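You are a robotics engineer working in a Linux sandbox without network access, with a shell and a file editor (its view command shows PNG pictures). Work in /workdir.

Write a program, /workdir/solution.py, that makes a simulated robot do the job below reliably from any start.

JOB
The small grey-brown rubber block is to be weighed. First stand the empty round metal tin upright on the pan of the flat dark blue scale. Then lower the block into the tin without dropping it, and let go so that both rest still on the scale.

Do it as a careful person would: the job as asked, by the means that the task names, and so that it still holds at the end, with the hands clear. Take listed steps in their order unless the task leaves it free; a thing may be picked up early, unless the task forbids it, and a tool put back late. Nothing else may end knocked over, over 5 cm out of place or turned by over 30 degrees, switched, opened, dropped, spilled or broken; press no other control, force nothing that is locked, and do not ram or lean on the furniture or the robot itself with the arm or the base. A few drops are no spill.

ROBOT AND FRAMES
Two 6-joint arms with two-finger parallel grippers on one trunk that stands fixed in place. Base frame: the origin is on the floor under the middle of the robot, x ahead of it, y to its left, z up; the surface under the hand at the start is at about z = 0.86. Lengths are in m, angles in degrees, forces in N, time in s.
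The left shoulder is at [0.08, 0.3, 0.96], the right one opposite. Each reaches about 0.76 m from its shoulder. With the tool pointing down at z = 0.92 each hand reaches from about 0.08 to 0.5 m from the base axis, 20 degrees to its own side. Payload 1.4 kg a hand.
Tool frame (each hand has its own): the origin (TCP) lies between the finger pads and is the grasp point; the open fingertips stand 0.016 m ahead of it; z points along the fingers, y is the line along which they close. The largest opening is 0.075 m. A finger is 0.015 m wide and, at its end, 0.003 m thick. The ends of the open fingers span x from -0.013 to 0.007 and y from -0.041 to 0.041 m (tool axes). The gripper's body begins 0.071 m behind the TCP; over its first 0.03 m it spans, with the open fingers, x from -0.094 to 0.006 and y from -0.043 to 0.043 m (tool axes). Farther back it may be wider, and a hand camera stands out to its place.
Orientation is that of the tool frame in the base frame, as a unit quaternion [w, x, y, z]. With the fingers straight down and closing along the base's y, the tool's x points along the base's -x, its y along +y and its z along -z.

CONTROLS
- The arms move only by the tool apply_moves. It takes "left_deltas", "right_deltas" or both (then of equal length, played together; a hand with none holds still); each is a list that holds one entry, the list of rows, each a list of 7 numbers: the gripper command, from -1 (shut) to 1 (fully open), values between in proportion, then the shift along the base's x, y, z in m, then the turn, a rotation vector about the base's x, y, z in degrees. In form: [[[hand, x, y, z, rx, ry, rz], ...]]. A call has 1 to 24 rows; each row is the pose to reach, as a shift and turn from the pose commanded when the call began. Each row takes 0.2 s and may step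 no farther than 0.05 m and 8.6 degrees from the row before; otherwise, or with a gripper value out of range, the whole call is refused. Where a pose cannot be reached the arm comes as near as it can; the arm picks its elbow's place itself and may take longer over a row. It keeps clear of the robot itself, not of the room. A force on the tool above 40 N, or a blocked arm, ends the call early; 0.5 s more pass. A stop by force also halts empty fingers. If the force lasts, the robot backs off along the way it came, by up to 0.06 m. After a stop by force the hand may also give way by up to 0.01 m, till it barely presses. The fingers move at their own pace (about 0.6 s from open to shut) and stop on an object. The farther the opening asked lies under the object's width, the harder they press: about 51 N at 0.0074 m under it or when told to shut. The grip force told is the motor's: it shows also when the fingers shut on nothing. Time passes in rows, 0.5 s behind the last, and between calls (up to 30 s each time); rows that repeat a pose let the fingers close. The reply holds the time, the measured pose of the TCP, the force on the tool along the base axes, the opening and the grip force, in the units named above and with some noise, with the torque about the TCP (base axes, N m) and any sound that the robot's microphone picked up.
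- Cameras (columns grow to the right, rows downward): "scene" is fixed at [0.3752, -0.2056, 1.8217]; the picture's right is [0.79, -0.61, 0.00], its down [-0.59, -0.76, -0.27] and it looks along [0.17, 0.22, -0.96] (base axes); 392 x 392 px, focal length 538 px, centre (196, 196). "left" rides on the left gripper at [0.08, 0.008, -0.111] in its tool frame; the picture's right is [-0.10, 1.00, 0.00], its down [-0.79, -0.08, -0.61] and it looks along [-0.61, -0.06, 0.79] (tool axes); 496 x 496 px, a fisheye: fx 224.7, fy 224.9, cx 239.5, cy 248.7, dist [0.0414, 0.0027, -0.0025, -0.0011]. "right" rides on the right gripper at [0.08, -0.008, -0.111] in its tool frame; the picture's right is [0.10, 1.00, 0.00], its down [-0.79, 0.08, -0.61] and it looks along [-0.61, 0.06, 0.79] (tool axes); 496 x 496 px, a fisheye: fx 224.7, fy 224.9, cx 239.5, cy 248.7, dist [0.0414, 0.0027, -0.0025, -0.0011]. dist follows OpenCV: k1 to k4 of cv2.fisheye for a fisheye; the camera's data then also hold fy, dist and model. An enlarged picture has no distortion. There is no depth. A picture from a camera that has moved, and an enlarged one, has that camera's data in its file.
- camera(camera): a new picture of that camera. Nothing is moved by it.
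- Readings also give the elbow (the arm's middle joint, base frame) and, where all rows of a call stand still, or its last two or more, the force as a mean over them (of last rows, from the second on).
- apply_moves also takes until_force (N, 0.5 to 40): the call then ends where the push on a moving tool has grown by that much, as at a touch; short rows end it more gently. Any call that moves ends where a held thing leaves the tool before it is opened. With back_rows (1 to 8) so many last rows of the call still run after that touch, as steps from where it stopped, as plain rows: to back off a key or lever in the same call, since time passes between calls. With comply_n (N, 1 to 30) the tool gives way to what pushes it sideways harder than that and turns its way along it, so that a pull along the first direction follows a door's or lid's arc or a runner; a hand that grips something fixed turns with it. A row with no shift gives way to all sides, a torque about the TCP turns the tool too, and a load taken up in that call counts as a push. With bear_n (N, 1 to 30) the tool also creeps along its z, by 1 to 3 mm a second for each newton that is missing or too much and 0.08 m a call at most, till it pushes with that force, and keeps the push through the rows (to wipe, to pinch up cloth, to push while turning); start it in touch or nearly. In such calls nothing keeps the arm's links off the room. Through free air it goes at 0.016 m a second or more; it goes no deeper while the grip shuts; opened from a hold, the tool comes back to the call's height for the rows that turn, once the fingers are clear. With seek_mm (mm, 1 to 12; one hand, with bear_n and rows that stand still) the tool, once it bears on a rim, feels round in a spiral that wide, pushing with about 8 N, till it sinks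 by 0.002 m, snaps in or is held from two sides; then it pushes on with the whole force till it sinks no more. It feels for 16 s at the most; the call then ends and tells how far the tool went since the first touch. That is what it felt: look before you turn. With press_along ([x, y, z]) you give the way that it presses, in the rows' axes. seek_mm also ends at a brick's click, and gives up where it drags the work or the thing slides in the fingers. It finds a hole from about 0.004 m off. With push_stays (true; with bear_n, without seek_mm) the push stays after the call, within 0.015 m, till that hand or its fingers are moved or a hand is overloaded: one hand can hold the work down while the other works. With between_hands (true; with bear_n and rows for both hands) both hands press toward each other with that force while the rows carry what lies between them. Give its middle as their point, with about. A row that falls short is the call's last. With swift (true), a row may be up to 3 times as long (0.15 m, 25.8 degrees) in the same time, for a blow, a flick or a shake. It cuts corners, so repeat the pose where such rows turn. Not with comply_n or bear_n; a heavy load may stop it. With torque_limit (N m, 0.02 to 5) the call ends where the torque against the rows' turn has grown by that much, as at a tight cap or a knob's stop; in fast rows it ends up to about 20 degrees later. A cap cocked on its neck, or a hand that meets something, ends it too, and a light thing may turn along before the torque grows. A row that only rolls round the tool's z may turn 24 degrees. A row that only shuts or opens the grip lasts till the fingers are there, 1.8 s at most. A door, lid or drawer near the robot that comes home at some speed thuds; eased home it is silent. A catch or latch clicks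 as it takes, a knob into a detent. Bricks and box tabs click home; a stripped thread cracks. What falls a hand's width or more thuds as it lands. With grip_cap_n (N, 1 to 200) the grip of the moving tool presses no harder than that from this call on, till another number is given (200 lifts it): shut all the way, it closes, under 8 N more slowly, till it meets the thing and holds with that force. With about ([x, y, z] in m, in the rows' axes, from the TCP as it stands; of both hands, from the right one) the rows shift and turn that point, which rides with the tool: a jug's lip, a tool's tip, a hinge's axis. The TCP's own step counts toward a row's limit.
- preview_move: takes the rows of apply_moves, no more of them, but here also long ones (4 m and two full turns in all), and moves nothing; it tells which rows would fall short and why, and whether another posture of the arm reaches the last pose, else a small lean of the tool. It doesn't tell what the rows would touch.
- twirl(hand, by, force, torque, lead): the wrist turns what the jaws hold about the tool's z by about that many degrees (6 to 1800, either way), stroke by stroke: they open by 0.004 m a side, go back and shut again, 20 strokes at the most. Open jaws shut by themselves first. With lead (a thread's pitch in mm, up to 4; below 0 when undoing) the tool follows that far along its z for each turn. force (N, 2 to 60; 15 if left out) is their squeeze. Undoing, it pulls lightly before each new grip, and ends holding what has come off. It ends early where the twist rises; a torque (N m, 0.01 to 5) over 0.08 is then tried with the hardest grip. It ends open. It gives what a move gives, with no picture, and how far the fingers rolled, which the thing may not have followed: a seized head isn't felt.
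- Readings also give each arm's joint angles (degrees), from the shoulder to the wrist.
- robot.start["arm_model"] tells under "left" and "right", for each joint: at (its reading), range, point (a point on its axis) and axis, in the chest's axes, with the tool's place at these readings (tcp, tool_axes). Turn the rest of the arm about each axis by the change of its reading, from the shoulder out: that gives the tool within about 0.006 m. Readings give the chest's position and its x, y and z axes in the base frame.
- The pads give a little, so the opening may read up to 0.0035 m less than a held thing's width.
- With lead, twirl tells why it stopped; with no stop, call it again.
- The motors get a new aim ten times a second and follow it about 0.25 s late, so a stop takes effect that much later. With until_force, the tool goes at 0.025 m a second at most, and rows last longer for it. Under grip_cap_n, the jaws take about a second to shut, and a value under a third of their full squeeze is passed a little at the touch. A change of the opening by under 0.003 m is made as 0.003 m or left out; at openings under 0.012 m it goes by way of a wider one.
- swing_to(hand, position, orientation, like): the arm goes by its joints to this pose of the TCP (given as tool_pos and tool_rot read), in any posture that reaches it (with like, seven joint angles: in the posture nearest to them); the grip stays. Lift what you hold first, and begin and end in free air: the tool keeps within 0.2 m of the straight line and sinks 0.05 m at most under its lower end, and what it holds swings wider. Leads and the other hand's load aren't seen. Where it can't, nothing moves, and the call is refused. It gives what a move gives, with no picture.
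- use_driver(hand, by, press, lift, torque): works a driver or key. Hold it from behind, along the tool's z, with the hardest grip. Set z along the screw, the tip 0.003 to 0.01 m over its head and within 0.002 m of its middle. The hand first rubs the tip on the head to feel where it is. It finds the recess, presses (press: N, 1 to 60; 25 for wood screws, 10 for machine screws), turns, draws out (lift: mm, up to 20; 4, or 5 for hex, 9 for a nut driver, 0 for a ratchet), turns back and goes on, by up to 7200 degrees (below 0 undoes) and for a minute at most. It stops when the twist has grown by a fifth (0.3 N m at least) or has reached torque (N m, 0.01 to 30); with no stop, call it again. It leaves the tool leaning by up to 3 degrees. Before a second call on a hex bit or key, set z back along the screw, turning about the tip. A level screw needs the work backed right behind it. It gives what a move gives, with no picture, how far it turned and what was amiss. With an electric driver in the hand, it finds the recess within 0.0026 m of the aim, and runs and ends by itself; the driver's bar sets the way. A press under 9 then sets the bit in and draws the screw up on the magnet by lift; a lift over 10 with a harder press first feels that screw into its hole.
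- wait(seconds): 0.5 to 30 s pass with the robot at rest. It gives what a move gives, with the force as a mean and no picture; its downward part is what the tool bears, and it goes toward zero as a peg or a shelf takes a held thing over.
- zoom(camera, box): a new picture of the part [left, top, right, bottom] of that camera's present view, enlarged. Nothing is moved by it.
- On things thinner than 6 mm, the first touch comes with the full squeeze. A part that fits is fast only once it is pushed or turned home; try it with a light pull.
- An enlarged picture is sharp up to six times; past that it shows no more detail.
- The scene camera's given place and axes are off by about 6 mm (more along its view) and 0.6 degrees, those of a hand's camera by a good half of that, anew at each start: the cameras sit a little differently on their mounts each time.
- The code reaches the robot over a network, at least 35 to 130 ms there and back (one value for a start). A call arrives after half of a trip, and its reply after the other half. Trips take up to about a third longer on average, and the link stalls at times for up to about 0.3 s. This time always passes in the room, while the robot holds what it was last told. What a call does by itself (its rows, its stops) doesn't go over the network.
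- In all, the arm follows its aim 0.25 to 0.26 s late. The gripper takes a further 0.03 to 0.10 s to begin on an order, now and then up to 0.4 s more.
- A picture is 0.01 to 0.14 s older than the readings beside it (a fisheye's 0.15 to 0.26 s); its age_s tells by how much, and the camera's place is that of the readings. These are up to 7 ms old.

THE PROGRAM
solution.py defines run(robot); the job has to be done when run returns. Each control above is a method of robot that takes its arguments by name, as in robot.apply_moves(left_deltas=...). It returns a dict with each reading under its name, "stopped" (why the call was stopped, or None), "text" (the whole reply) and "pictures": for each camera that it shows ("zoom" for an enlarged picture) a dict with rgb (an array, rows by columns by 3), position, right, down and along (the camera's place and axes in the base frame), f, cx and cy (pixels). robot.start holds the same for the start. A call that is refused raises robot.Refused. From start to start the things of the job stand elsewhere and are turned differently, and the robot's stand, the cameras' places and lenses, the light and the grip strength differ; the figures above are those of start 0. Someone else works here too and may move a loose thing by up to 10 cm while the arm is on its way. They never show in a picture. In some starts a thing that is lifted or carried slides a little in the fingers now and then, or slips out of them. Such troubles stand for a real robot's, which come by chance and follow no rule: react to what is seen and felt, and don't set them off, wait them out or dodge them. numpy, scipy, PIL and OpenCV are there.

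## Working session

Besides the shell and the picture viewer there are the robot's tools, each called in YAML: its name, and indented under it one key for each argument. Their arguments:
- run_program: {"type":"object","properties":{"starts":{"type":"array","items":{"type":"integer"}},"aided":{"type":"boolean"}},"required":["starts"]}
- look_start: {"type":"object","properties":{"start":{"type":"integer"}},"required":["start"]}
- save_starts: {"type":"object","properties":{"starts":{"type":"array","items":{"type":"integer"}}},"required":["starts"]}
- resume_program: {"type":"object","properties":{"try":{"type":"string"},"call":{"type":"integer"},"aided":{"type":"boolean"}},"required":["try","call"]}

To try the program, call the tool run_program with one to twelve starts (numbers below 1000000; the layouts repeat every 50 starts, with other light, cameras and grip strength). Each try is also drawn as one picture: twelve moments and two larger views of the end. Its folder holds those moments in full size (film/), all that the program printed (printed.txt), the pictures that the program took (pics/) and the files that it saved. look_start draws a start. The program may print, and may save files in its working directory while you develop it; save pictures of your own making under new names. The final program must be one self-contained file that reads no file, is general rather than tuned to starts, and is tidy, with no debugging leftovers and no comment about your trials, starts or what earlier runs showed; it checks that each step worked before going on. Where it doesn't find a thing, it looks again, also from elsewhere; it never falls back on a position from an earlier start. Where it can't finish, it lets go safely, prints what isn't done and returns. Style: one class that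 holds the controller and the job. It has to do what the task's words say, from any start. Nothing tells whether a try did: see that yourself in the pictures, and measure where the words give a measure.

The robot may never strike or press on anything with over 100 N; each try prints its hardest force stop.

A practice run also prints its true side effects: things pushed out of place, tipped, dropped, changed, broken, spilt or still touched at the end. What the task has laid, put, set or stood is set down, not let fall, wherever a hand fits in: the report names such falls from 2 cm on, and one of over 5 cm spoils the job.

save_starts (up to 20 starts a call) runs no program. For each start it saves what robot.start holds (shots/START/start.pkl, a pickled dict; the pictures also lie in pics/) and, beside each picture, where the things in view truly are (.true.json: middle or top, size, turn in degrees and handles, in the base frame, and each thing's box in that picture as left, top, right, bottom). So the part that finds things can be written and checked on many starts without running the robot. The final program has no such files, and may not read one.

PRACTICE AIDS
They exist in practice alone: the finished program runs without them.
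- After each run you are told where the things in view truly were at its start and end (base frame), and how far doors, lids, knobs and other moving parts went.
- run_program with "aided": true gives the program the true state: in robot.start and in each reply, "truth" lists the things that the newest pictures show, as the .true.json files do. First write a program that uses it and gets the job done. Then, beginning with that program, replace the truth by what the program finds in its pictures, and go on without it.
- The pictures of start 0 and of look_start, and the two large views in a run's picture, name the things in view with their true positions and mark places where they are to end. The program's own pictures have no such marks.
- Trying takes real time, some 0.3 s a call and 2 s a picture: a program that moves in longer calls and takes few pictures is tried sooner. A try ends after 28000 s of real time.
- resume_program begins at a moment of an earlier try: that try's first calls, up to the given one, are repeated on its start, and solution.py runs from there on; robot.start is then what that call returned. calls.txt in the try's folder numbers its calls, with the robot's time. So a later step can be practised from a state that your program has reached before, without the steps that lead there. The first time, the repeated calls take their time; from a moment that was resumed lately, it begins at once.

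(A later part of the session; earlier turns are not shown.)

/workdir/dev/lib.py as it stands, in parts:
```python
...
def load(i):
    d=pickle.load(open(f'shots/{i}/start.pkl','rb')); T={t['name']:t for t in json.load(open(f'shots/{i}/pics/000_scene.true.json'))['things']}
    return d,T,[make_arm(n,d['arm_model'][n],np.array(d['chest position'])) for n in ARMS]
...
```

View /workdir/runs/011_start72/film.png

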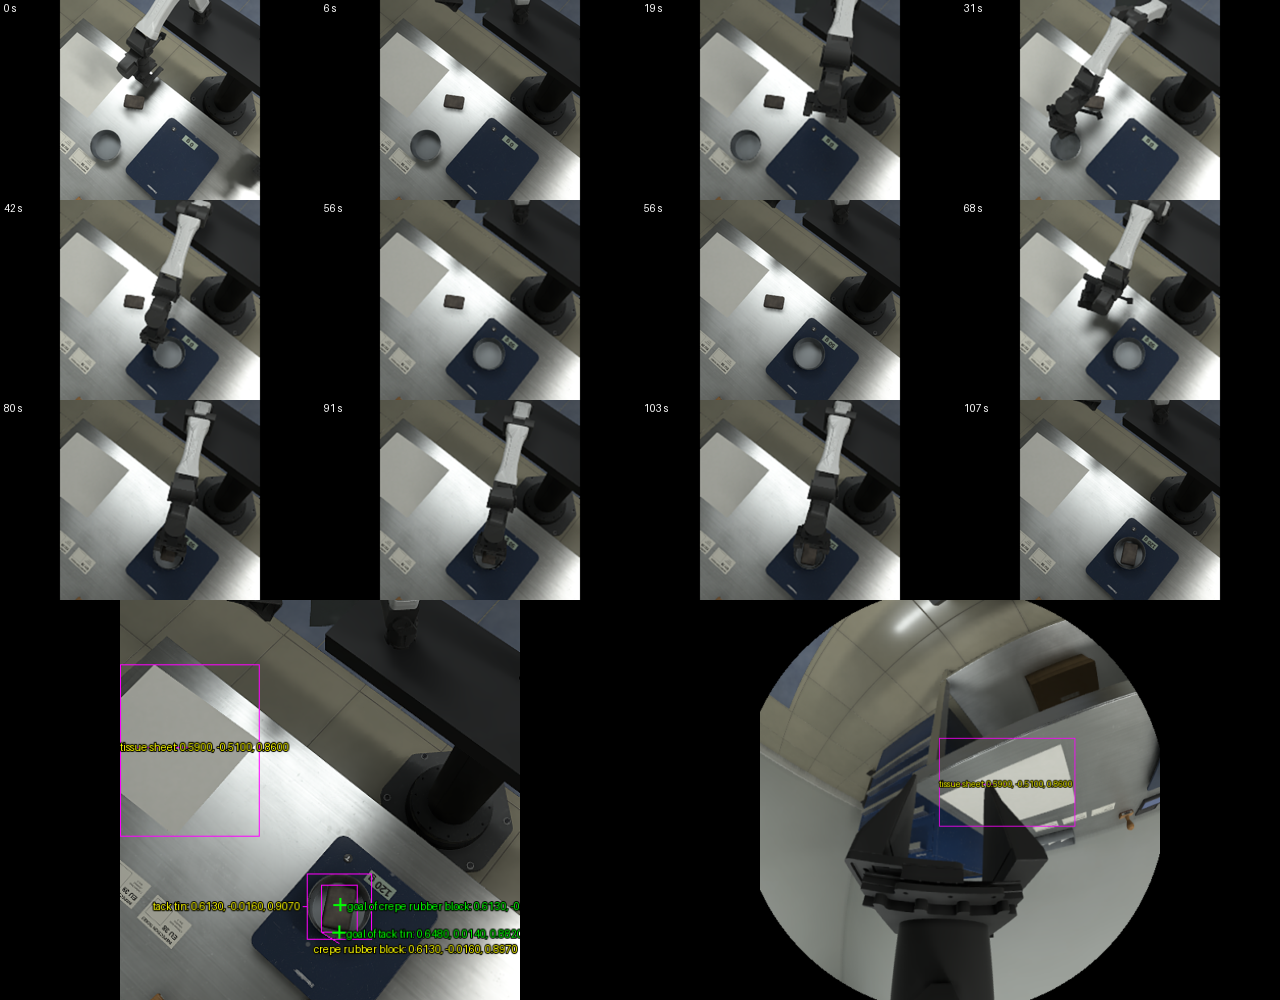

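```bash
cd /workdir && ls runs | tr '\n' ' ' | cut -c1-1500; ls runs/011_start72; ls shots | tr '\n' ' '; cat runs/011_start72/printed.txt; ls shots/22 shots/22/pics
```

```text
003_start0 004_start0 004_start3 004_start4 005_start0 006_start19 007_start1 007_start4 007_start9 008_start0 008_start10 008_start11 008_start12 008_start13 008_start14 008_start2 008_start3 008_start5 008_start6 008_start7 008_start8 009_start11 009_start15 009_start16 009_start17 009_start18 009_start19 009_start20 009_start21 009_start22 009_start23 009_start24 009_start25 010_start22 010_start26 010_start27 010_start28 010_start29 010_start30 010_start31 010_start32 010_start33 010_start34 010_start59 010_start72 011_start0 011_start100 011_start50 011_start59 011_start72 011_start78 
calls.txt
dbg.txt
film
film.png
log.pkl
pics
printed.txt
solution.py
0 1 10 11 12 13 14 15 16 17 18 19 2 20 21 22 23 24 25 26 27 28 29 3 30 31 32 33 34 4 5 6 7 8 9 STEP tin right c12.6 tilt50 lean22 final True goal[ 0.616 -0.017  0.882] sl18/35
STEP block right c8.3 tilt46 lean0 final True goal[ 0.618 -0.017  0.886] sl53/14
The tin stands on the pan, with the block in it.
shots/22:
pics
start.pkl

shots/22/pics:
000_left.json
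000_left.png
000_left.true.json
000_right.json
000_right.png
000_right.true.json
000_scene.json
000_scene.png
000_scene.true.json
```

```bash
cd /workdir && cat > dev/offs.py <<'EOF'
import sys,glob,re,json,numpy as np
for d in sorted([d for a in sys.argv[1:] for d in glob.glob(f'runs/{a}_*')],key=lambda d:int(d.split('start')[1])%50):
    k=int(d.split('start')[1])%50
    try: T=json.load(open(f'shots/{k}/pics/000_scene.true.json'))
    except: continue
    T=T if isinstance(T,list) else T.get('things',T)
    sc=[t for t in T if t['name']=='bench scale'][0]['centre']
    t=open(d+'/dbg.txt').read()
    m=re.findall(r'tin\[([-\d., ]+)\]t',t)
    if not m: continue
    p=np.array(eval(m[-1])); o=(p[:2]-sc[:2]-[0.018,0])*1e3
    print(d,sc[:2],o.round(0),round(np.hypot(*o)))
EOF
python dev/offs.py 007 008 009 010 011
```

```text
runs/008_start0 [0.58, 0.081] [-10.   4.] 11
runs/011_start50 [0.58, 0.081] [-23.   3.] 23
runs/011_start0 [0.58, 0.081] [-1. -8.] 8
runs/011_start100 [0.58, 0.081] [-13.   3.] 13
runs/007_start1 [0.514, 0.15] [-7. -6.] 9
runs/008_start2 [0.52, 0.15] [-6. -7.] 9
runs/008_start3 [0.552, 0.05] [-31. -15.] 34
runs/007_start4 [0.53, -0.008] [-21. -10.] 23
runs/008_start5 [0.533, 0.1] [-8.  5.] 9
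runs/008_start6 [0.53, 0.229] [0. 4.] 4
runs/008_start7 [0.53, 0.128] [-9.  2.] 9
runs/008_start8 [0.58, 0.262] [-14.   6.] 15
runs/007_start9 [0.676, 0.1] [-35.  23.] 42
runs/010_start59 [0.676, 0.1] [-32.  13.] 35
runs/011_start59 [0.676, 0.1] [-42.  17.] 45
runs/008_start10 [0.53, 0.184] [ 7. 55.] 55
runs/008_start11 [0.58, 0.229] [-3.  0.] 3
runs/009_start11 [0.58, 0.229] [-7.  2.] 7
runs/008_start12 [0.53, 0.263] [-11.   0.] 11
runs/008_start13 [0.53, 0.235] [4. 0.] 4
runs/008_start14 [0.474, 0.15] [-10.   3.] 10
runs/009_start15 [0.546, 0.15] [-12.   1.] 12
runs/009_start16 [0.53, 0.129] [-7.  6.] 9
runs/009_start17 [0.58, 0.178] [-3.  1.] 3
runs/009_start18 [0.58, 0.131] [-30.  -9.] 31
runs/009_start19 [0.434, 0.1] [2. 4.] 4
runs/009_start20 [0.58, -0.04] [-30.  -9.] 31
runs/009_start21 [0.58, 0.143] [-27. -12.] 30
runs/009_start22 [0.63, 0.014] [-32. -30.] 44
runs/010_start22 [0.63, 0.014] [-38. -30.] 48
runs/010_start72 [0.63, 0.014] [-30.  23.] 38
runs/011_start72 [0.63, 0.014] [-35. -30.] 46
runs/009_start23 [0.542, 0.1] [-4.  3.] 5
runs/009_start24 [0.63, 0.311] [-36.   3.] 36
runs/009_start25 [0.58, 0.164] [-33. -15.] 36
runs/010_start26 [0.58, -0.05] [-22. -10.] 24
runs/010_start27 [0.58, 0.119] [-27. -10.] 29
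runs/010_start28 [0.63, 0.033] [-32. -36.] 48
runs/011_start78 [0.63, 0.033] [-32. -33.] 46
runs/010_start29 [0.53, 0.167] [-10.  -2.] 10
runs/010_start30 [0.53, 0.191] [-23. -20.] 30
runs/010_start31 [0.58, 0.032] [-12.  15.] 19
runs/010_start32 [0.53, 0.14] [-6.  5.] 8
runs/010_start33 [0.53, -0.011] [-14.  -8.] 16
runs/010_start34 [0.58, 0.206] [-10.   1.] 10
```

```bash
cd /workdir && grep -v '   fit' runs/011_start59/dbg.txt | cut -c1-220 | sed -n 38,200p
```

```text
  [34 56s] send23 l w0.044 F[0.5, -0.6, 1.1] tcp[ 0.558 -0.1    0.962] lag[0.7 2.6 8.4] sl32 tin[0.626, -0.103, 0.885]t0f0.86 block[0.494, -0.113, 0.871]t0f0.86
 SEEN tin [ 0.62  -0.111  0.895] off 12 0.028
  [36 57s] send4 l w0.044 F[-6.5, 5.7, 0.2] tcp[ 0.57  -0.126  0.939] lag[0.4 3.5 5.6] sl16 tin[0.626, -0.103, 0.885]t0f0.86 block[0.494, -0.113, 0.871]t0f0.86
 SEEN tin [ 0.619 -0.111  0.895] off 1 0.009
 LOWER to [ 0.57  -0.129  0.911]
  [38 59s] send3 l w0.044 F[0.2, -0.3, 2.1] tcp[ 0.571 -0.129  0.933] lag[ 1.6  2.1 11.9] sl17 tin[0.626, -0.103, 0.885]t0f0.86 block[0.494, -0.113, 0.871]t0f0.86
  [39 60s] send3 l w0.044 F[-3.5, 3.2, -0.5] tcp[ 0.57  -0.129  0.916] lag[1.4 2.  6.7] sl20 tin[0.626, -0.103, 0.885]t0f0.86 block[0.494, -0.113, 0.871]t0f0.86
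  [40 61s] send3 l w0.044 F[1.0, -0.2, 0.4] tcp[ 0.571 -0.13   0.916] lag[ 1.9  0.7 10.6] sl22 tin[0.626, -0.103, 0.885]t0f0.86 block[0.494, -0.113, 0.871]t0f0.86
  [41 62s] send3 l w0.044 F[0.0, 0.2, 1.9] tcp[ 0.57 -0.13  0.91] lag[1.1 1.3 9. ] sl23 tin[0.626, -0.103, 0.885]t0f0.86 block[0.494, -0.113, 0.871]t0f0.86
 LOWERED [-0.2 -0.7 -1.  -0.1  0.4 -0.1]
  [42 64s] send2 l w0.0048 F[0.2, 0.6, 1.2] tcp[ 0.57 -0.13  0.91] lag[1.  1.1 8.2] sl23 tin[0.629, -0.105, 0.897]t15f0.853 block[0.494, -0.113, 0.871]t0f0.86
  [43 65s] send6 l w0.0048 F[0.8, -2.6, -0.1] tcp[ 0.548 -0.112  0.936] lag[ -2.5   0.7 -13.7] sl2 tin[0.598, -0.09, 0.911]t2f0.883 block[0.494, -0.113, 0.871]t0f0.86
 LOAD [ 3.4 -2.3 -6.7 -3.5  3.  -0. ] seen [ 0.599 -0.098  0.912]
  [45 68s] send10 l w0.0048 F[6.6, -3.4, -0.5] tcp[0.633 0.056 0.95 ] lag[ -2.3  -2.5 -14.1] sl36 tin[0.662, 0.108, 0.926]t4f0.896 block[0.494, -0.113, 0.871]t0f0.86
 LOAD [ 3.7 -2.2 -7.2 -3.8  3.   0. ] seen [0.658 0.105 0.93 ]
 SEEN scale [0.669 0.098 0.88 ] off 11 0.035
  [47 70s] send3 l w0.0048 F[5.8, -3.3, 0.4] tcp[0.628 0.061 0.959] lag[ -2.3  -1.5 -13.5] sl42 tin[0.657, 0.113, 0.934]t5f0.904 block[0.494, -0.113, 0.871]t0f0.86
  [48 71s] send3 l w0.0048 F[6.2, -3.6, 0.3] tcp[0.629 0.061 0.959] lag[ -1.5  -1.1 -14.3] sl43 tin[0.658, 0.113, 0.935]t5f0.905 block[0.494, -0.113, 0.871]t0f0.86
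  [49 72s] send3 l w0.0048 F[5.7, -2.6, -0.8] tcp[0.628 0.061 0.961] lag[ -1.4  -0.6 -14.1] sl44 tin[0.657, 0.113, 0.936]t6f0.906 block[0.494, -0.113, 0.871]t0f0.86
 LOWER to [0.628 0.06  0.935]
  [50 74s] send3 l w0.0048 F[5.5, -3.8, -0.1] tcp[0.628 0.061 0.951] lag[ -1.5   0.1 -12. ] sl49 tin[0.657, 0.114, 0.927]t6f0.895 block[0.494, -0.113, 0.871]t0f0.86
  [51 75s] send3 l w0.0048 F[2.7, -2.5, 1.3] tcp[0.628 0.06  0.945] lag[-1.8 -0.  -8.5] sl53 tin[0.658, 0.114, 0.921]t6f0.89 block[0.494, -0.113, 0.871]t0f0.86
  [52 76s] send3 l w0.0048 F[4.0, -1.5, 0.4] tcp[0.628 0.06  0.943] lag[-1.4  0.1 -6.8] sl54 tin[0.658, 0.114, 0.919]t7f0.887 block[0.494, -0.113, 0.871]t0f0.86
  [53 77s] send3 l w0.0048 F[3.3, -1.4, 0.1] tcp[0.628 0.06  0.941] lag[-1.6  0.2 -4.5] sl56 tin[0.658, 0.114, 0.917]t7f0.886 block[0.494, -0.113, 0.871]t0f0.86
  [54 78s] send3 l w0.0048 F[1.3, -0.5, 0.1] tcp[0.628 0.061 0.939] lag[-1.6  0.4 -2.7] sl57 tin[0.658, 0.114, 0.915]t7f0.884 block[0.494, -0.113, 0.871]t0f0.86
  [55 80s] send3 l w0.0048 F[-3.1, 2.7, -2.7] tcp[0.627 0.061 0.938] lag[ -2.4   0.9 -10.7] sl54 tin[0.657, 0.115, 0.914]t7f0.883 block[0.494, -0.113, 0.871]t0f0.86
 LOWERED [-0.9  1.1  2.6 -0.1 -0.5  0.1]
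  [56 81s] send2 l w0.0289 F[-0.8, 0.6, -1.3] tcp[0.627 0.061 0.938] lag[ -2.4   0.9 -10.4] sl54 tin[0.657, 0.114, 0.907]t0f0.882 block[0.494, -0.113, 0.871]t0f0.86
  [57 83s] send7 l w0.0289 F[0.7, 1.3, -1.4] tcp[0.625 0.062 1.011] lag[  1.6   0.6 -12.1] sl28 tin[0.657, 0.114, 0.907]t0f0.882 block[0.494, -0.113, 0.871]t0f0.86
  [58 87s] send17 l w0.0289 F[3.9, 0.5, 2.2] tcp[0.277 0.481 1.03 ] lag[ 2.9  1.5 -0.2] sl39 tin[0.657, 0.114, 0.907]t0f0.882 block[0.494, -0.113, 0.871]t0f0.86
SURVEY {'scale': ([0.676, 0.096, 0.871], 0, 0, 0.6, 0.022), 'tin': ([0.653, 0.111, 0.907], 0, 0, 0.6, 0.05), 'block': ([0.494, -0.118, 0.871], -14, 0, 0.73, 0.022)} {'tin': 17, 'block': 59}
STEP block left c6.4 tilt42 lean0 final True goal[0.653 0.111 0.886] sl23/12
  [60 93s] send22 l w0.0744 F[-1.1, 1.0, -0.2] tcp[ 0.49  -0.115  0.945] lag[-0.7  2.2  4.7] sl8 tin[0.657, 0.114, 0.907]t0f0.882 block[0.494, -0.113, 0.871]t0f0.86
 SEEN block [ 0.489 -0.12   0.879] off 10 0.028
  [62 95s] send4 l w0.0744 F[2.3, -2.2, 1.3] tcp[ 0.492 -0.122  0.918] lag[-0.7 -0.9  7.8] sl12 tin[0.657, 0.114, 0.907]t0f0.882 block[0.494, -0.113, 0.871]t0f0.86
 SEEN block [ 0.487 -0.122  0.879] off 3 0.009
 LOWER to [ 0.492 -0.121  0.889]
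  [64 97s] send3 l w0.0744 F[-1.1, 1.1, 0.6] tcp[ 0.493 -0.121  0.905] lag[ 0.5 -0.4  6.6] sl15 tin[0.657, 0.114, 0.907]t0f0.882 block[0.494, -0.113, 0.871]t0f0.86
  [65 98s] send3 l w0.0744 F[0.3, 0.1, 1.3] tcp[ 0.493 -0.121  0.895] lag[ 0.8 -0.3  6.8] sl18 tin[0.657, 0.114, 0.907]t0f0.882 block[0.494, -0.113, 0.871]t0f0.86
  [66 99s] send3 l w0.0744 F[1.8, -0.9, 1.1] tcp[ 0.492 -0.12   0.891] lag[0.7 0.1 7. ] sl19 tin[0.657, 0.114, 0.907]t0f0.882 block[0.494, -0.113, 0.871]t0f0.86
  [67 100s] send3 l w0.0744 F[1.4, -1.6, 0.4] tcp[ 0.492 -0.12   0.885] lag[1.  0.4 3.4] sl20 tin[0.657, 0.114, 0.907]t0f0.882 block[0.494, -0.113, 0.871]t0f0.86
 LOWERED [ 0.3  0.4 -3.6  0.1 -0.1  0.2]
  [68 102s] send2 l w0.0462 F[7.8, -9.8, 3.8] tcp[ 0.492 -0.121  0.886] lag[0.6 0.2 4.3] sl20 tin[0.657, 0.114, 0.907]t0f0.882 block[0.494, -0.11, 0.871]t0f0.86
  [69 103s] send6 l w0.0462 F[-3.3, 5.0, -2.7] tcp[ 0.491 -0.119  0.921] lag[-1.3  2.3 -5.6] sl7 tin[0.657, 0.114, 0.907]t0f0.882 block[0.492, -0.108, 0.907]t1f0.895
 LOAD [-2.3 -0.1  3.9 -0.   0.2  0.2] seen [ 0.486 -0.118  0.916]
  [71 107s] send13 l w0.0462 F[-3.4, 0.7, -1.4] tcp[0.654 0.111 0.973] lag[-3.5  0.9 -1.7] sl3 tin[0.657, 0.114, 0.907]t0f0.882 block[0.652, 0.118, 0.96]t4f0.947
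 LOAD [-2.  -0.3  3.8  0.  -0.   0.5] seen [0.65  0.112 0.967]
 SEEN tin [0.654 0.109 0.914] off 8 0.035
  [73 108s] send3 l w0.0462 F[0.8, -1.0, 0.9] tcp[0.66  0.108 0.974] lag[-2.   0.6  1. ] sl2 tin[0.657, 0.114, 0.907]t0f0.882 block[0.658, 0.114, 0.961]t5f0.946
 LOAD [-2.3 -0.1  3.5  0.1  0.1  0.6] seen [0.656 0.109 0.967]
 SEEN tin [0.654 0.109 0.914] off 8 0.035
 LOWER to [0.659 0.108 0.91 ]
  [75 110s] send3 l w0.0462 F[9.8, -3.9, 2.7] tcp[0.659 0.108 0.96 ] lag[-1.7  0.7 -1. ] sl3 tin[0.657, 0.114, 0.907]t0f0.882 block[0.657, 0.115, 0.946]t3f0.933
  [76 111s] send3 l w0.0462 F[-8.1, 3.7, -2.7] tcp[0.658 0.108 0.949] lag[-2.1  0.4  0.3] sl1 tin[0.657, 0.114, 0.907]t0f0.882 block[0.656, 0.115, 0.937]t2f0.925
  [77 112s] send3 l w0.0462 F[2.0, -0.2, 1.3] tcp[0.66  0.108 0.94 ] lag[-0.8  0.2  3.1] sl2 tin[0.657, 0.114, 0.907]t0f0.882 block[0.657, 0.115, 0.928]t1f0.916
  [78 114s] send3 l w0.0462 F[0.4, -0.6, -1.2] tcp[0.658 0.109 0.921] lag[-2.1  0.6 -3.7] sl4 tin[0.657, 0.115, 0.907]t0f0.882 block[0.655, 0.116, 0.909]t0f0.898
  [79 115s] send3 l w0.0462 F[11.4, -3.3, 1.3] tcp[0.658 0.107 0.916] lag[-2.5 -0.6 -4.3] sl6 tin[0.657, 0.115, 0.907]t0f0.882 block[0.655, 0.116, 0.903]t0f0.892
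  [80 116s] send3 l w0.0462 F[7.1, -3.1, 2.0] tcp[0.66  0.109 0.91 ] lag[-1.   0.1 -5.9] sl7 tin[0.656, 0.116, 0.907]t0f0.882 block[0.657, 0.115, 0.898]t0f0.887
  [81 117s] send3 l w0.0462 F[8.4, -4.0, 2.9] tcp[0.66  0.109 0.91 ] lag[ 0.1  0.3 -2. ] sl9 tin[0.656, 0.116, 0.907]t0f0.882 block[0.657, 0.115, 0.898]t0f0.887
  [82 118s] send3 l w0.0462 F[9.3, -4.0, 3.1] tcp[0.66  0.108 0.91 ] lag[0.3 0.1 1.9] sl11 tin[0.656, 0.116, 0.907]t0f0.882 block[0.658, 0.115, 0.898]t1f0.887
  [83 120s] send3 l w0.0462 F[-3.9, 2.1, -1.3] tcp[0.66  0.109 0.91 ] lag[-0.   0.4 -3.6] sl9 tin[0.656, 0.116, 0.908]t1f0.882 block[0.657, 0.116, 0.898]t1f0.887
 LOWERED [ 1.4  0.4 -0.  -0.3 -0.6  0.1]
  [84 121s] send2 l w0.0585 F[5.9, -2.4, 2.0] tcp[0.662 0.107 0.913] lag[ 2.4 -1.  -0.4] sl9 tin[0.653, 0.117, 0.907]t0f0.882 block[0.653, 0.117, 0.897]t0f0.886
  [85 123s] send8 l w0.0585 F[5.2, -2.5, 1.0] tcp[0.638 0.116 0.983] lag[ 2.7 -0.4 -6.7] sl2 tin[0.652, 0.117, 0.907]t0f0.882 block[0.653, 0.117, 0.897]t0f0.886
  [86 127s] send16 l w0.0585 F[2.4, 1.5, 1.3] tcp[0.278 0.482 1.031] lag[3.7 1.7 0.7] sl39 tin[0.652, 0.117, 0.907]t0f0.882 block[0.653, 0.117, 0.897]t0f0.886
SURVEY {'scale': ([0.676, 0.096, 0.871], 0, 0, 0.6, 0.022), 'tin': ([0.653, 0.115, 0.907], 0, 0, 0.76, 0.05), 'block': ([0.653, 0.114, 0.897], -14, 0, 0.59, 0.022)} {'tin': 44, 'block': 59}
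cpu 11.787622482
```

```bash
cd /workdir && grep -v '   fit' runs/011_start50/dbg.txt | cut -c1-220 | sed -n 36,100p; cat shots/9/pics/000_scene.true.json | head -c 2500
```

```text
  [32 46s] send2 r w0.0292 F[0.4, -0.1, 0.2] tcp[0.591 0.037 0.922] lag[1.5 1.5 7.7] sl39 tin[0.575, 0.084, 0.907]t0f0.882 block[0.506, -0.107, 0.871]t0f0.86
  [33 48s] send8 r w0.0292 F[1.6, 0.6, -1.8] tcp[0.584 0.034 0.975] lag[  0.9  -0.3 -14.5] sl15 tin[0.575, 0.084, 0.907]t0f0.882 block[0.506, -0.107, 0.871]t0f0.86
  [34 53s] send19 r w0.0292 F[2.8, -1.9, 1.6] tcp[ 0.277 -0.484  1.03 ] lag[ 2.6 -2.9 -0.1] sl32 tin[0.575, 0.084, 0.907]t0f0.882 block[0.506, -0.107, 0.871]t0f0.86
SURVEY {'scale': ([0.586, 0.09, 0.871], 1, 0, 0.56, 0.022), 'tin': ([0.574, 0.089, 0.907], 0, 0, 0.65, 0.05), 'block': ([0.512, -0.098, 0.871], -77, 0, 0.54, 0.022)} {'tin': 20, 'block': 55}
STEP block right c8.5 tilt38 lean0 final False goal[ 0.5  -0.09  0.86] sl8/77
  [37 61s] send26 r w0.0747 F[-5.7, -1.2, -1.9] tcp[ 0.469 -0.124  0.942] lag[ 0.5 -2.3  1.7] sl4 tin[0.575, 0.084, 0.907]t0f0.882 block[0.531, -0.145, 0.871]t0f0.86
 SEEN block [ 0.529 -0.107  0.88 ] off 21 0.028
SETBACK the block is out of reach
  [39 62s] send2 r w0.0747 F[-4.6, -1.8, -1.8] tcp[ 0.469 -0.124  0.942] lag[ 0.5 -2.3  1.7] sl4 tin[0.575, 0.084, 0.907]t0f0.882 block[0.558, -0.188, 0.871]t0f0.86
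  [40 66s] send14 r w0.0747 F[0.3, 0.4, -1.3] tcp[ 0.336 -0.181  1.01 ] lag[-1.   1.9 -6.8] sl-9 tin[0.575, 0.084, 0.907]t0f0.882 block[0.558, -0.188, 0.871]t0f0.86
  [41 71s] send22 r w0.0747 F[0.3, 2.0, -1.8] tcp[ 0.274 -0.48   1.029] lag[-0.6  0.3 -0.6] sl32 tin[0.575, 0.084, 0.907]t0f0.882 block[0.558, -0.188, 0.871]t0f0.86
SURVEY {'scale': ([0.586, 0.09, 0.871], 1, 0, 0.56, 0.022), 'tin': ([0.575, 0.089, 0.907], 0, 0, 0.65, 0.05), 'block': ([0.565, -0.178, 0.871], -77, 0, 0.59, 0.022)} {'tin': 0, 'block': 52}
STEP block right c13.2 tilt42 lean0 final False goal[ 0.5  -0.11  0.86] sl7/66
  [43 76s] send14 r w0.0747 F[-7.3, -3.1, -2.1] tcp[ 0.528 -0.178  0.943] lag[-0.9  0.8  3. ] sl4 tin[0.575, 0.084, 0.907]t0f0.882 block[0.558, -0.188, 0.871]t0f0.86
 SEEN block [ 0.563 -0.182  0.869] off 6 0.028
  [45 78s] send5 r w0.0747 F[-3.1, -1.1, -0.2] tcp[ 0.551 -0.183  0.906] lag[-1.1  1.1  5.6] sl1 tin[0.575, 0.084, 0.907]t0f0.882 block[0.558, -0.188, 0.871]t0f0.86
 SEEN block [ 0.564 -0.183  0.871] off 2 0.009
 LOWER to [ 0.562 -0.181  0.878]
  [47 80s] send3 r w0.0747 F[2.5, 1.4, 1.3] tcp[ 0.556 -0.181  0.893] lag[-0.9  2.5  4.4] sl1 tin[0.575, 0.084, 0.907]t0f0.882 block[0.558, -0.188, 0.871]t0f0.86
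  [48 81s] send3 r w0.0747 F[-4.4, -1.7, -0.5] tcp[ 0.561 -0.181  0.886] lag[0.  2.5 6.1] sl2 tin[0.575, 0.084, 0.907]t0f0.882 block[0.558, -0.188, 0.871]t0f0.86
  [49 82s] send3 r w0.0747 F[-5.4, -2.3, -0.9] tcp[ 0.56  -0.182  0.879] lag[-0.7  2.2  3. ] sl2 tin[0.575, 0.084, 0.907]t0f0.882 block[0.558, -0.188, 0.871]t0f0.86
 LOWERED [-1.9 -0.7  0.7 -0.1  0.2 -0. ]
  [50 84s] send2 r w0.0488 F[3.2, 1.9, 2.8] tcp[ 0.561 -0.182  0.879] lag[0.  2.4 3.3] sl2 tin[0.575, 0.084, 0.907]t0f0.882 block[0.556, -0.192, 0.871]t0f0.86
  [51 85s] send5 r w0.0485 F[2.6, 0.1, -1.5] tcp[ 0.561 -0.183  0.904] lag[ -2.7   2.  -12.6] sl2 tin[0.575, 0.084, 0.907]t0f0.882 block[0.556, -0.192, 0.895]t2f0.883
 LOAD [ 7.3  0.9  3.   0.6  1.  -1.2] seen [ 0.564 -0.187  0.897]
  [53 88s] send6 r w0.0485 F[3.5, 2.9, -0.8] tcp[ 0.495 -0.109  0.906] lag[-1.4 -1.8 -9.6] sl53 tin[0.575, 0.084, 0.907]t0f0.882 block[0.492, -0.119, 0.898]t1f0.886
 LOAD [11.3  1.4  1.1  0.3  0.8 -3.2] seen [ 0.502 -0.114  0.898]
 LOWER to [ 0.493 -0.105  0.879]
  [55 89s] send3 r w0.0485 F[3.4, 1.7, -0.2] tcp[ 0.493 -0.107  0.897] lag[-1.7 -2.8 -6.8] sl62 tin[0.575, 0.084, 0.907]t0f0.882 block[0.491, -0.118, 0.889]t1f0.877
  [56 90s] send3 r w0.0485 F[6.0, 5.3, -0.1] tcp[ 0.495 -0.105  0.888] lag[-0.1 -2.  -3.8] sl69 tin[0.575, 0.084, 0.907]t0f0.882 block[0.492, -0.115, 0.881]t1f0.869
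  [57 91s] send3 r w0.0485 F[1.1, 0.8, -0.7] tcp[ 0.493 -0.105  0.884] lag[-0.9 -1.8 -3.7] sl71 tin[0.575, 0.084, 0.907]t0f0.882 block[0.49, -0.116, 0.877]t1f0.865
  [58 92s] send3 r w0.0485 F[0.5, 0.9, 0.4] tcp[ 0.493 -0.104  0.882] lag[-1.  -1.1 -1.5] sl71 tin[0.575, 0.084, 0.907]t0f0.882 block[0.491, -0.115, 0.876]t1f0.864
  [59 94s] send3 r w0.0485 F[1.3, 1.1, 0.1] tcp[ 0.493 -0.105  0.879] lag[-0.8 -1.  -0.7] sl71 tin[0.575, 0.084, 0.907]t0f0.882 block[0.491, -0.115, 0.873]t1f0.861
  [60 95s] send3 r w0.0485 F[4.5, 3.4, 2.3] tcp[ 0.494 -0.105  0.878] lag[ 0.2 -0.4  2.2] sl71 tin[0.575, 0.084, 0.907]t0f0.882 block[0.491, -0.115, 0.872]t1f0.86
  [61 96s] send3 r w0.0483 F[1.8, 0.9, 2.9] tcp[ 0.494 -0.104  0.877] lag[1.2 0.3 5.4] sl71 tin[0.575, 0.084, 0.907]t0f0.882 block[0.492, -0.114, 0.871]t0f0.86
  [62 97s] send3 r w0.0483 F[1.0, 3.1, 4.8] tcp[ 0.495 -0.104  0.877] lag[1.4 0.2 9.3] sl71 tin[0.575, 0.084, 0.907]t0f0.882 block[0.492, -0.114, 0.871]t0f0.86
  [63 98s] send3 r w0.0483 F[0.4, 0.4, 0.7] tcp[ 0.495 -0.105  0.877] lag[ 1.5 -0.2  1.5] sl71 tin[0.575, 0.084, 0.907]t0f0.882 block[0.492, -0.114, 0.871]t0f0.86
 LOWERED [ 2.6  0.1 -1.7 -0.  -0.7  0.3]
  [64 100s] send2 r w0.0605 F[-0.9, -1.5, 0.2] tcp[ 0.494 -0.105  0.877] lag[ 0.7 -0.1  1.3] sl71 tin[0.575, 0.084, 0.907]t0f0.882 block[0.492, -0.114, 0.871]t0f0.86
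  [65 102s] send8 r w0.0605 F[0.7, -0.3, -3.0] tcp[ 0.489 -0.102  0.943] lag[-1.1 -1.  -9. ] sl43 tin[0.575, 0.084, 0.907]t0f0.882 block[0.491, -0.115, 0.871]t0f0.86
  [66 105s] send15 r w0.0605 F[2.4, -1.2, 1.2] tcp[ 0.276 -0.482  1.029] lag[ 1.8 -1.7 -1.3] sl32 tin[0.575, 0.084, 0.907]t0f0.882 block[0.491, -0.115, 0.871]t0f0.86
SURVEY {'scale': ([0.586, 0.09, 0.871], 1, 0, 0.56, 0.022), 'tin': ([0.574, 0.089, 0.907], 0, 0, 0.65, 0.05), 'block': ([0.498, -0.106, 0.871], -45, 0, 0.57, 0.022)} {'tin': 19, 'block': 55}
STEP block left c4.0 tilt38 lean0 final True goal[0.574 0.089 0.886] sl13/43
  [68 112s] send21 l w0.075 F[-4.8, 4.3, -1.4] tcp[ 0.489 -0.096  0.945] lag[-0.6  1.9  4.5] sl4 tin[0.575, 0.084, 0.907]t0f0.882 block[0.491, -0.115, 0.871]t0f0.86
 SEEN block [ 0.501 -0.107  0.874] off 4 0.028
  [70 114s] send4 l w0.075 F[-2.2, 0.8, 0.3] tcp[ 0.502 -0.108  0.915] lag[-0.2  0.4  9.6] sl5 tin[0.575, 0.084, 0.907]t0f0.882 block[0.491, -0.115, 0.871]t0f0.86
 SEEN block [ 0.501 -0.106  0.874] off 0 0.009
 LOWER to [ 0.502 -0.108  0.883]
  [72 115s] send3 l w0.075 F[0.1, -0.7, 1.1] tcp[ 0.502 -0.109  0.903] lag[ 0.2 -0.2  9.2] sl7 tin[0.575, 0.084, 0.907]t0f0.882 block[0.491, -0.115, 0.871]t0f0.86
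  [73 116s] send3 l w0.075 F[-4.9, 3.5, 1.0] tcp[ 0.503 -0.108  0.89 ] lag[0.8 0.  8.4] sl10 tin[0.575, 0.084, 0.907]t0f0.882 block[0.491, -0.115, 0.871]t0f0.86
  [74 118s] send3 l w0.075 F[-2.2, 2.5, 0.7] tcp[ 0.502 -0.109  0.885] lag[ 0.5 -0.4  7.7] sl11 tin[0.575, 0.084, 0.907]t0f0.882 block[0.491, -0.115, 0.871]t0f0.86
  [75 119s] send3 l w0.075 F[1.2, -0.1, 2.2] tcp[ 0.502 -0.109  0.885] lag[ 0.8 -0.9  9.4] sl12 tin[0.575, 0.084, 0.907]t0f0.882 block[0.491, -0.115, 0.871]t0f0.86
 LOWERED [ 0.3 -0.6  1.4  0.1 -0.1  0.2]
  [76 120s] send2 l w0.0465 F[-0.2, 0.1, 0.6] tcp[ 0.502 -0.109  0.882] lag[ 0.8 -0.9  6.2] sl12 tin[0.575, 0.084, 0.907]t0f0.882 block[0.49, -0.116, 0.871]t0f0.86
  [77 122s] send6 l w0.0465 F[1.6, -2.4, -0.5] tcp[ 0.5   -0.106  0.915] lag[-2.3  2.1 -6.6] sl1 tin[0.575, 0.084, 0.907]t0f0.882 block[0.488, -0.113, 0.903]t1f0.892
 LOAD [-0.5 -0.1  1.9  0.1  0.2  0.2] seen [ 0.498 -0.104  0.907]
  [79 125s] send11 l w0.0465 F[8.0, -3.5, 0.9] tcp[0.577 0.088 0.965] lag[ -0.5   0.3 -11.5] sl12 tin[0.575, 0.084, 0.907]t0f0.882 block[0.566, 0.08, 0.956]t2f0.943
 LOAD [-0.9 -0.1  2.2  0.6  0.2 -0. ] seen [0.573 0.089 0.958]
 SEEN tin [0.578 0.093 0.911] off 7 0.035
  [81 127s] send3 l w0.0465 F[2.6, -1.0, -1.5] tcp[0.579 0.092 0.967] lag[ -2.5  -0.4 -12.5] sl13 tin[0.575, 0.084, 0.907]t0f0.882 block[0.569, 0.084, 0.957]t1f0.945
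  [82 128s] send3 l w0.0465 F[1.1, -0.3, -1.4] tcp[0.58  0.092 0.967] lag[ -3.1  -1.  -12.9] sl13 tin[0.575, 0.084, 0.907]t0f0.882 block[0.57, 0.083, 0.958]t1f0.946
 LOAD [-0.7  0.2  2.2 -0.1 -0.6  0.5] seen [0.578 0.093 0.96 ]
 SEEN tin [0.581 0.094 0.91 ] off 9 0.035
  [84 130s] send3 l w0.0465 F[-2.0, 0.3, -1.8] tcp[0.582 0.092 0.969] lag[ -4.6  -1.3 -11.3] sl11 tin[0.575, 0.084, 0.907]t0f0.882 block[0.572, 0.084, 0.96]t1f0.948
 LOWER to [0.584 0.092 0.907]
{"time_s": 0.0, "things": [{"name": "tack tin", "centre": [0.716, -0.195, 0.885], "size": [0.112, 0.109, 0.05], "yaw": 30.0, "tilt": 0, "foot_top_z": [0.86, 0.91], "box": [164, 286, 212, 336]}, {"name": "bench scale pan", "top": [0.694, 0.1, 0.882], "size": [0.216, 0.19], "yaw": -90.0}, {"name": "crepe rubber block", "centre": [0.494, -0.113, 0.871], "size": [0.078, 0.052, 0.022], "yaw": 167.0, "tilt": 0, "foot_top_z": [0.86, 0.882], "box": [163, 194, 190, 229]}, {"name": "tissue sheet", "centre": [0.59, -0.46, 0.86], "corners": [[0.452, -0.317, 0.86], [0.468, -0.617, 0.86], [0.728, -0.603, 0.86], [0.712, -0.303, 0.86]], "top_z": 0.86, "own_corners": [[0.728, -0.603, 0.86], [0.712, -0.303, 0.86], [0.452, -0.317, 0.86], [0.468, -0.617, 0.86]], "lies_open": 1.0, "box": [0, 248, 147, 392]}, {"name": "bench scale tare button", "centre": [0.575, 0.022, 0.883], "handles": [[0.575, 0.022, 0.885]], "moves": "slides", "axis": [0.0, 0.0, -1.0], "now": -0.0, "shut_open": [0.0, 0.002], "box": [237, 211, 244, 218]}, {"name": "bench scale", "centre": [0.676, 0.1, 0.871], "size": [0.24, 0.27, 0.022], "yaw": -90.0, "tilt": 0, "foot_top_z": [0.86, 0.882], "box": [222, 169, 356, 308]}, {"name": "inspection ticket", "centre": [0.84, -0.31, 0.86], "size": [0.09, 0.055, 0.001], "yaw": -87.0, "tilt": 0, "foot_top_z": [0.86, 0.861], "box":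 [147, 359, 191, 392]}]}
```

```bash
cd /workdir && cat > dev/loads.py <<'EOF'
import sys,glob,re,numpy as np
for d in sorted([d for a in sys.argv[1:] for d in glob.glob(f'runs/{a}_*')]):
    seq=[];cur=None
    for l in open(d+'/dbg.txt'):
        if l.startswith('STEP'): cur=[l.split()[1],[]]; seq.append(cur)
        if l.startswith(' LOAD'): cur[1].append([float(x) for x in re.findall(r'-?[\d.]+',l.split('seen')[0])])
    for n,L in seq:
        if not L: continue
        L=np.array(L); dd=np.abs(L-L[0]).max(0)
        if dd[:3].max()>3.5 or dd[3:].max()>3.5 or np.abs(L[:,3:]).max()>7: print(d,n,L.tolist())
EOF
python dev/loads.py 007 008 009 010 011
```

```text
runs/008_start12 block [[4.0, 0.3, 0.7, -0.0, -8.2, 0.4], [2.0, 0.2, -1.5, -0.0, -0.9, 0.3]]
runs/010_start72 tin [[-0.3, -2.8, -7.0, -3.7, 8.4, 0.0], [-1.5, -2.8, -7.3, -4.3, 8.3, 0.0]]
runs/011_start100 block [[0.2, -0.2, 12.7, 0.5, -24.4, 0.5], [-2.7, -0.2, 0.4, 0.5, -0.1, 0.1], [-2.4, -0.4, 0.4, 0.7, -0.2, -0.0]]
runs/011_start50 block [[7.3, 0.9, 3.0, 0.6, 1.0, -1.2], [11.3, 1.4, 1.1, 0.3, 0.8, -3.2]]
```

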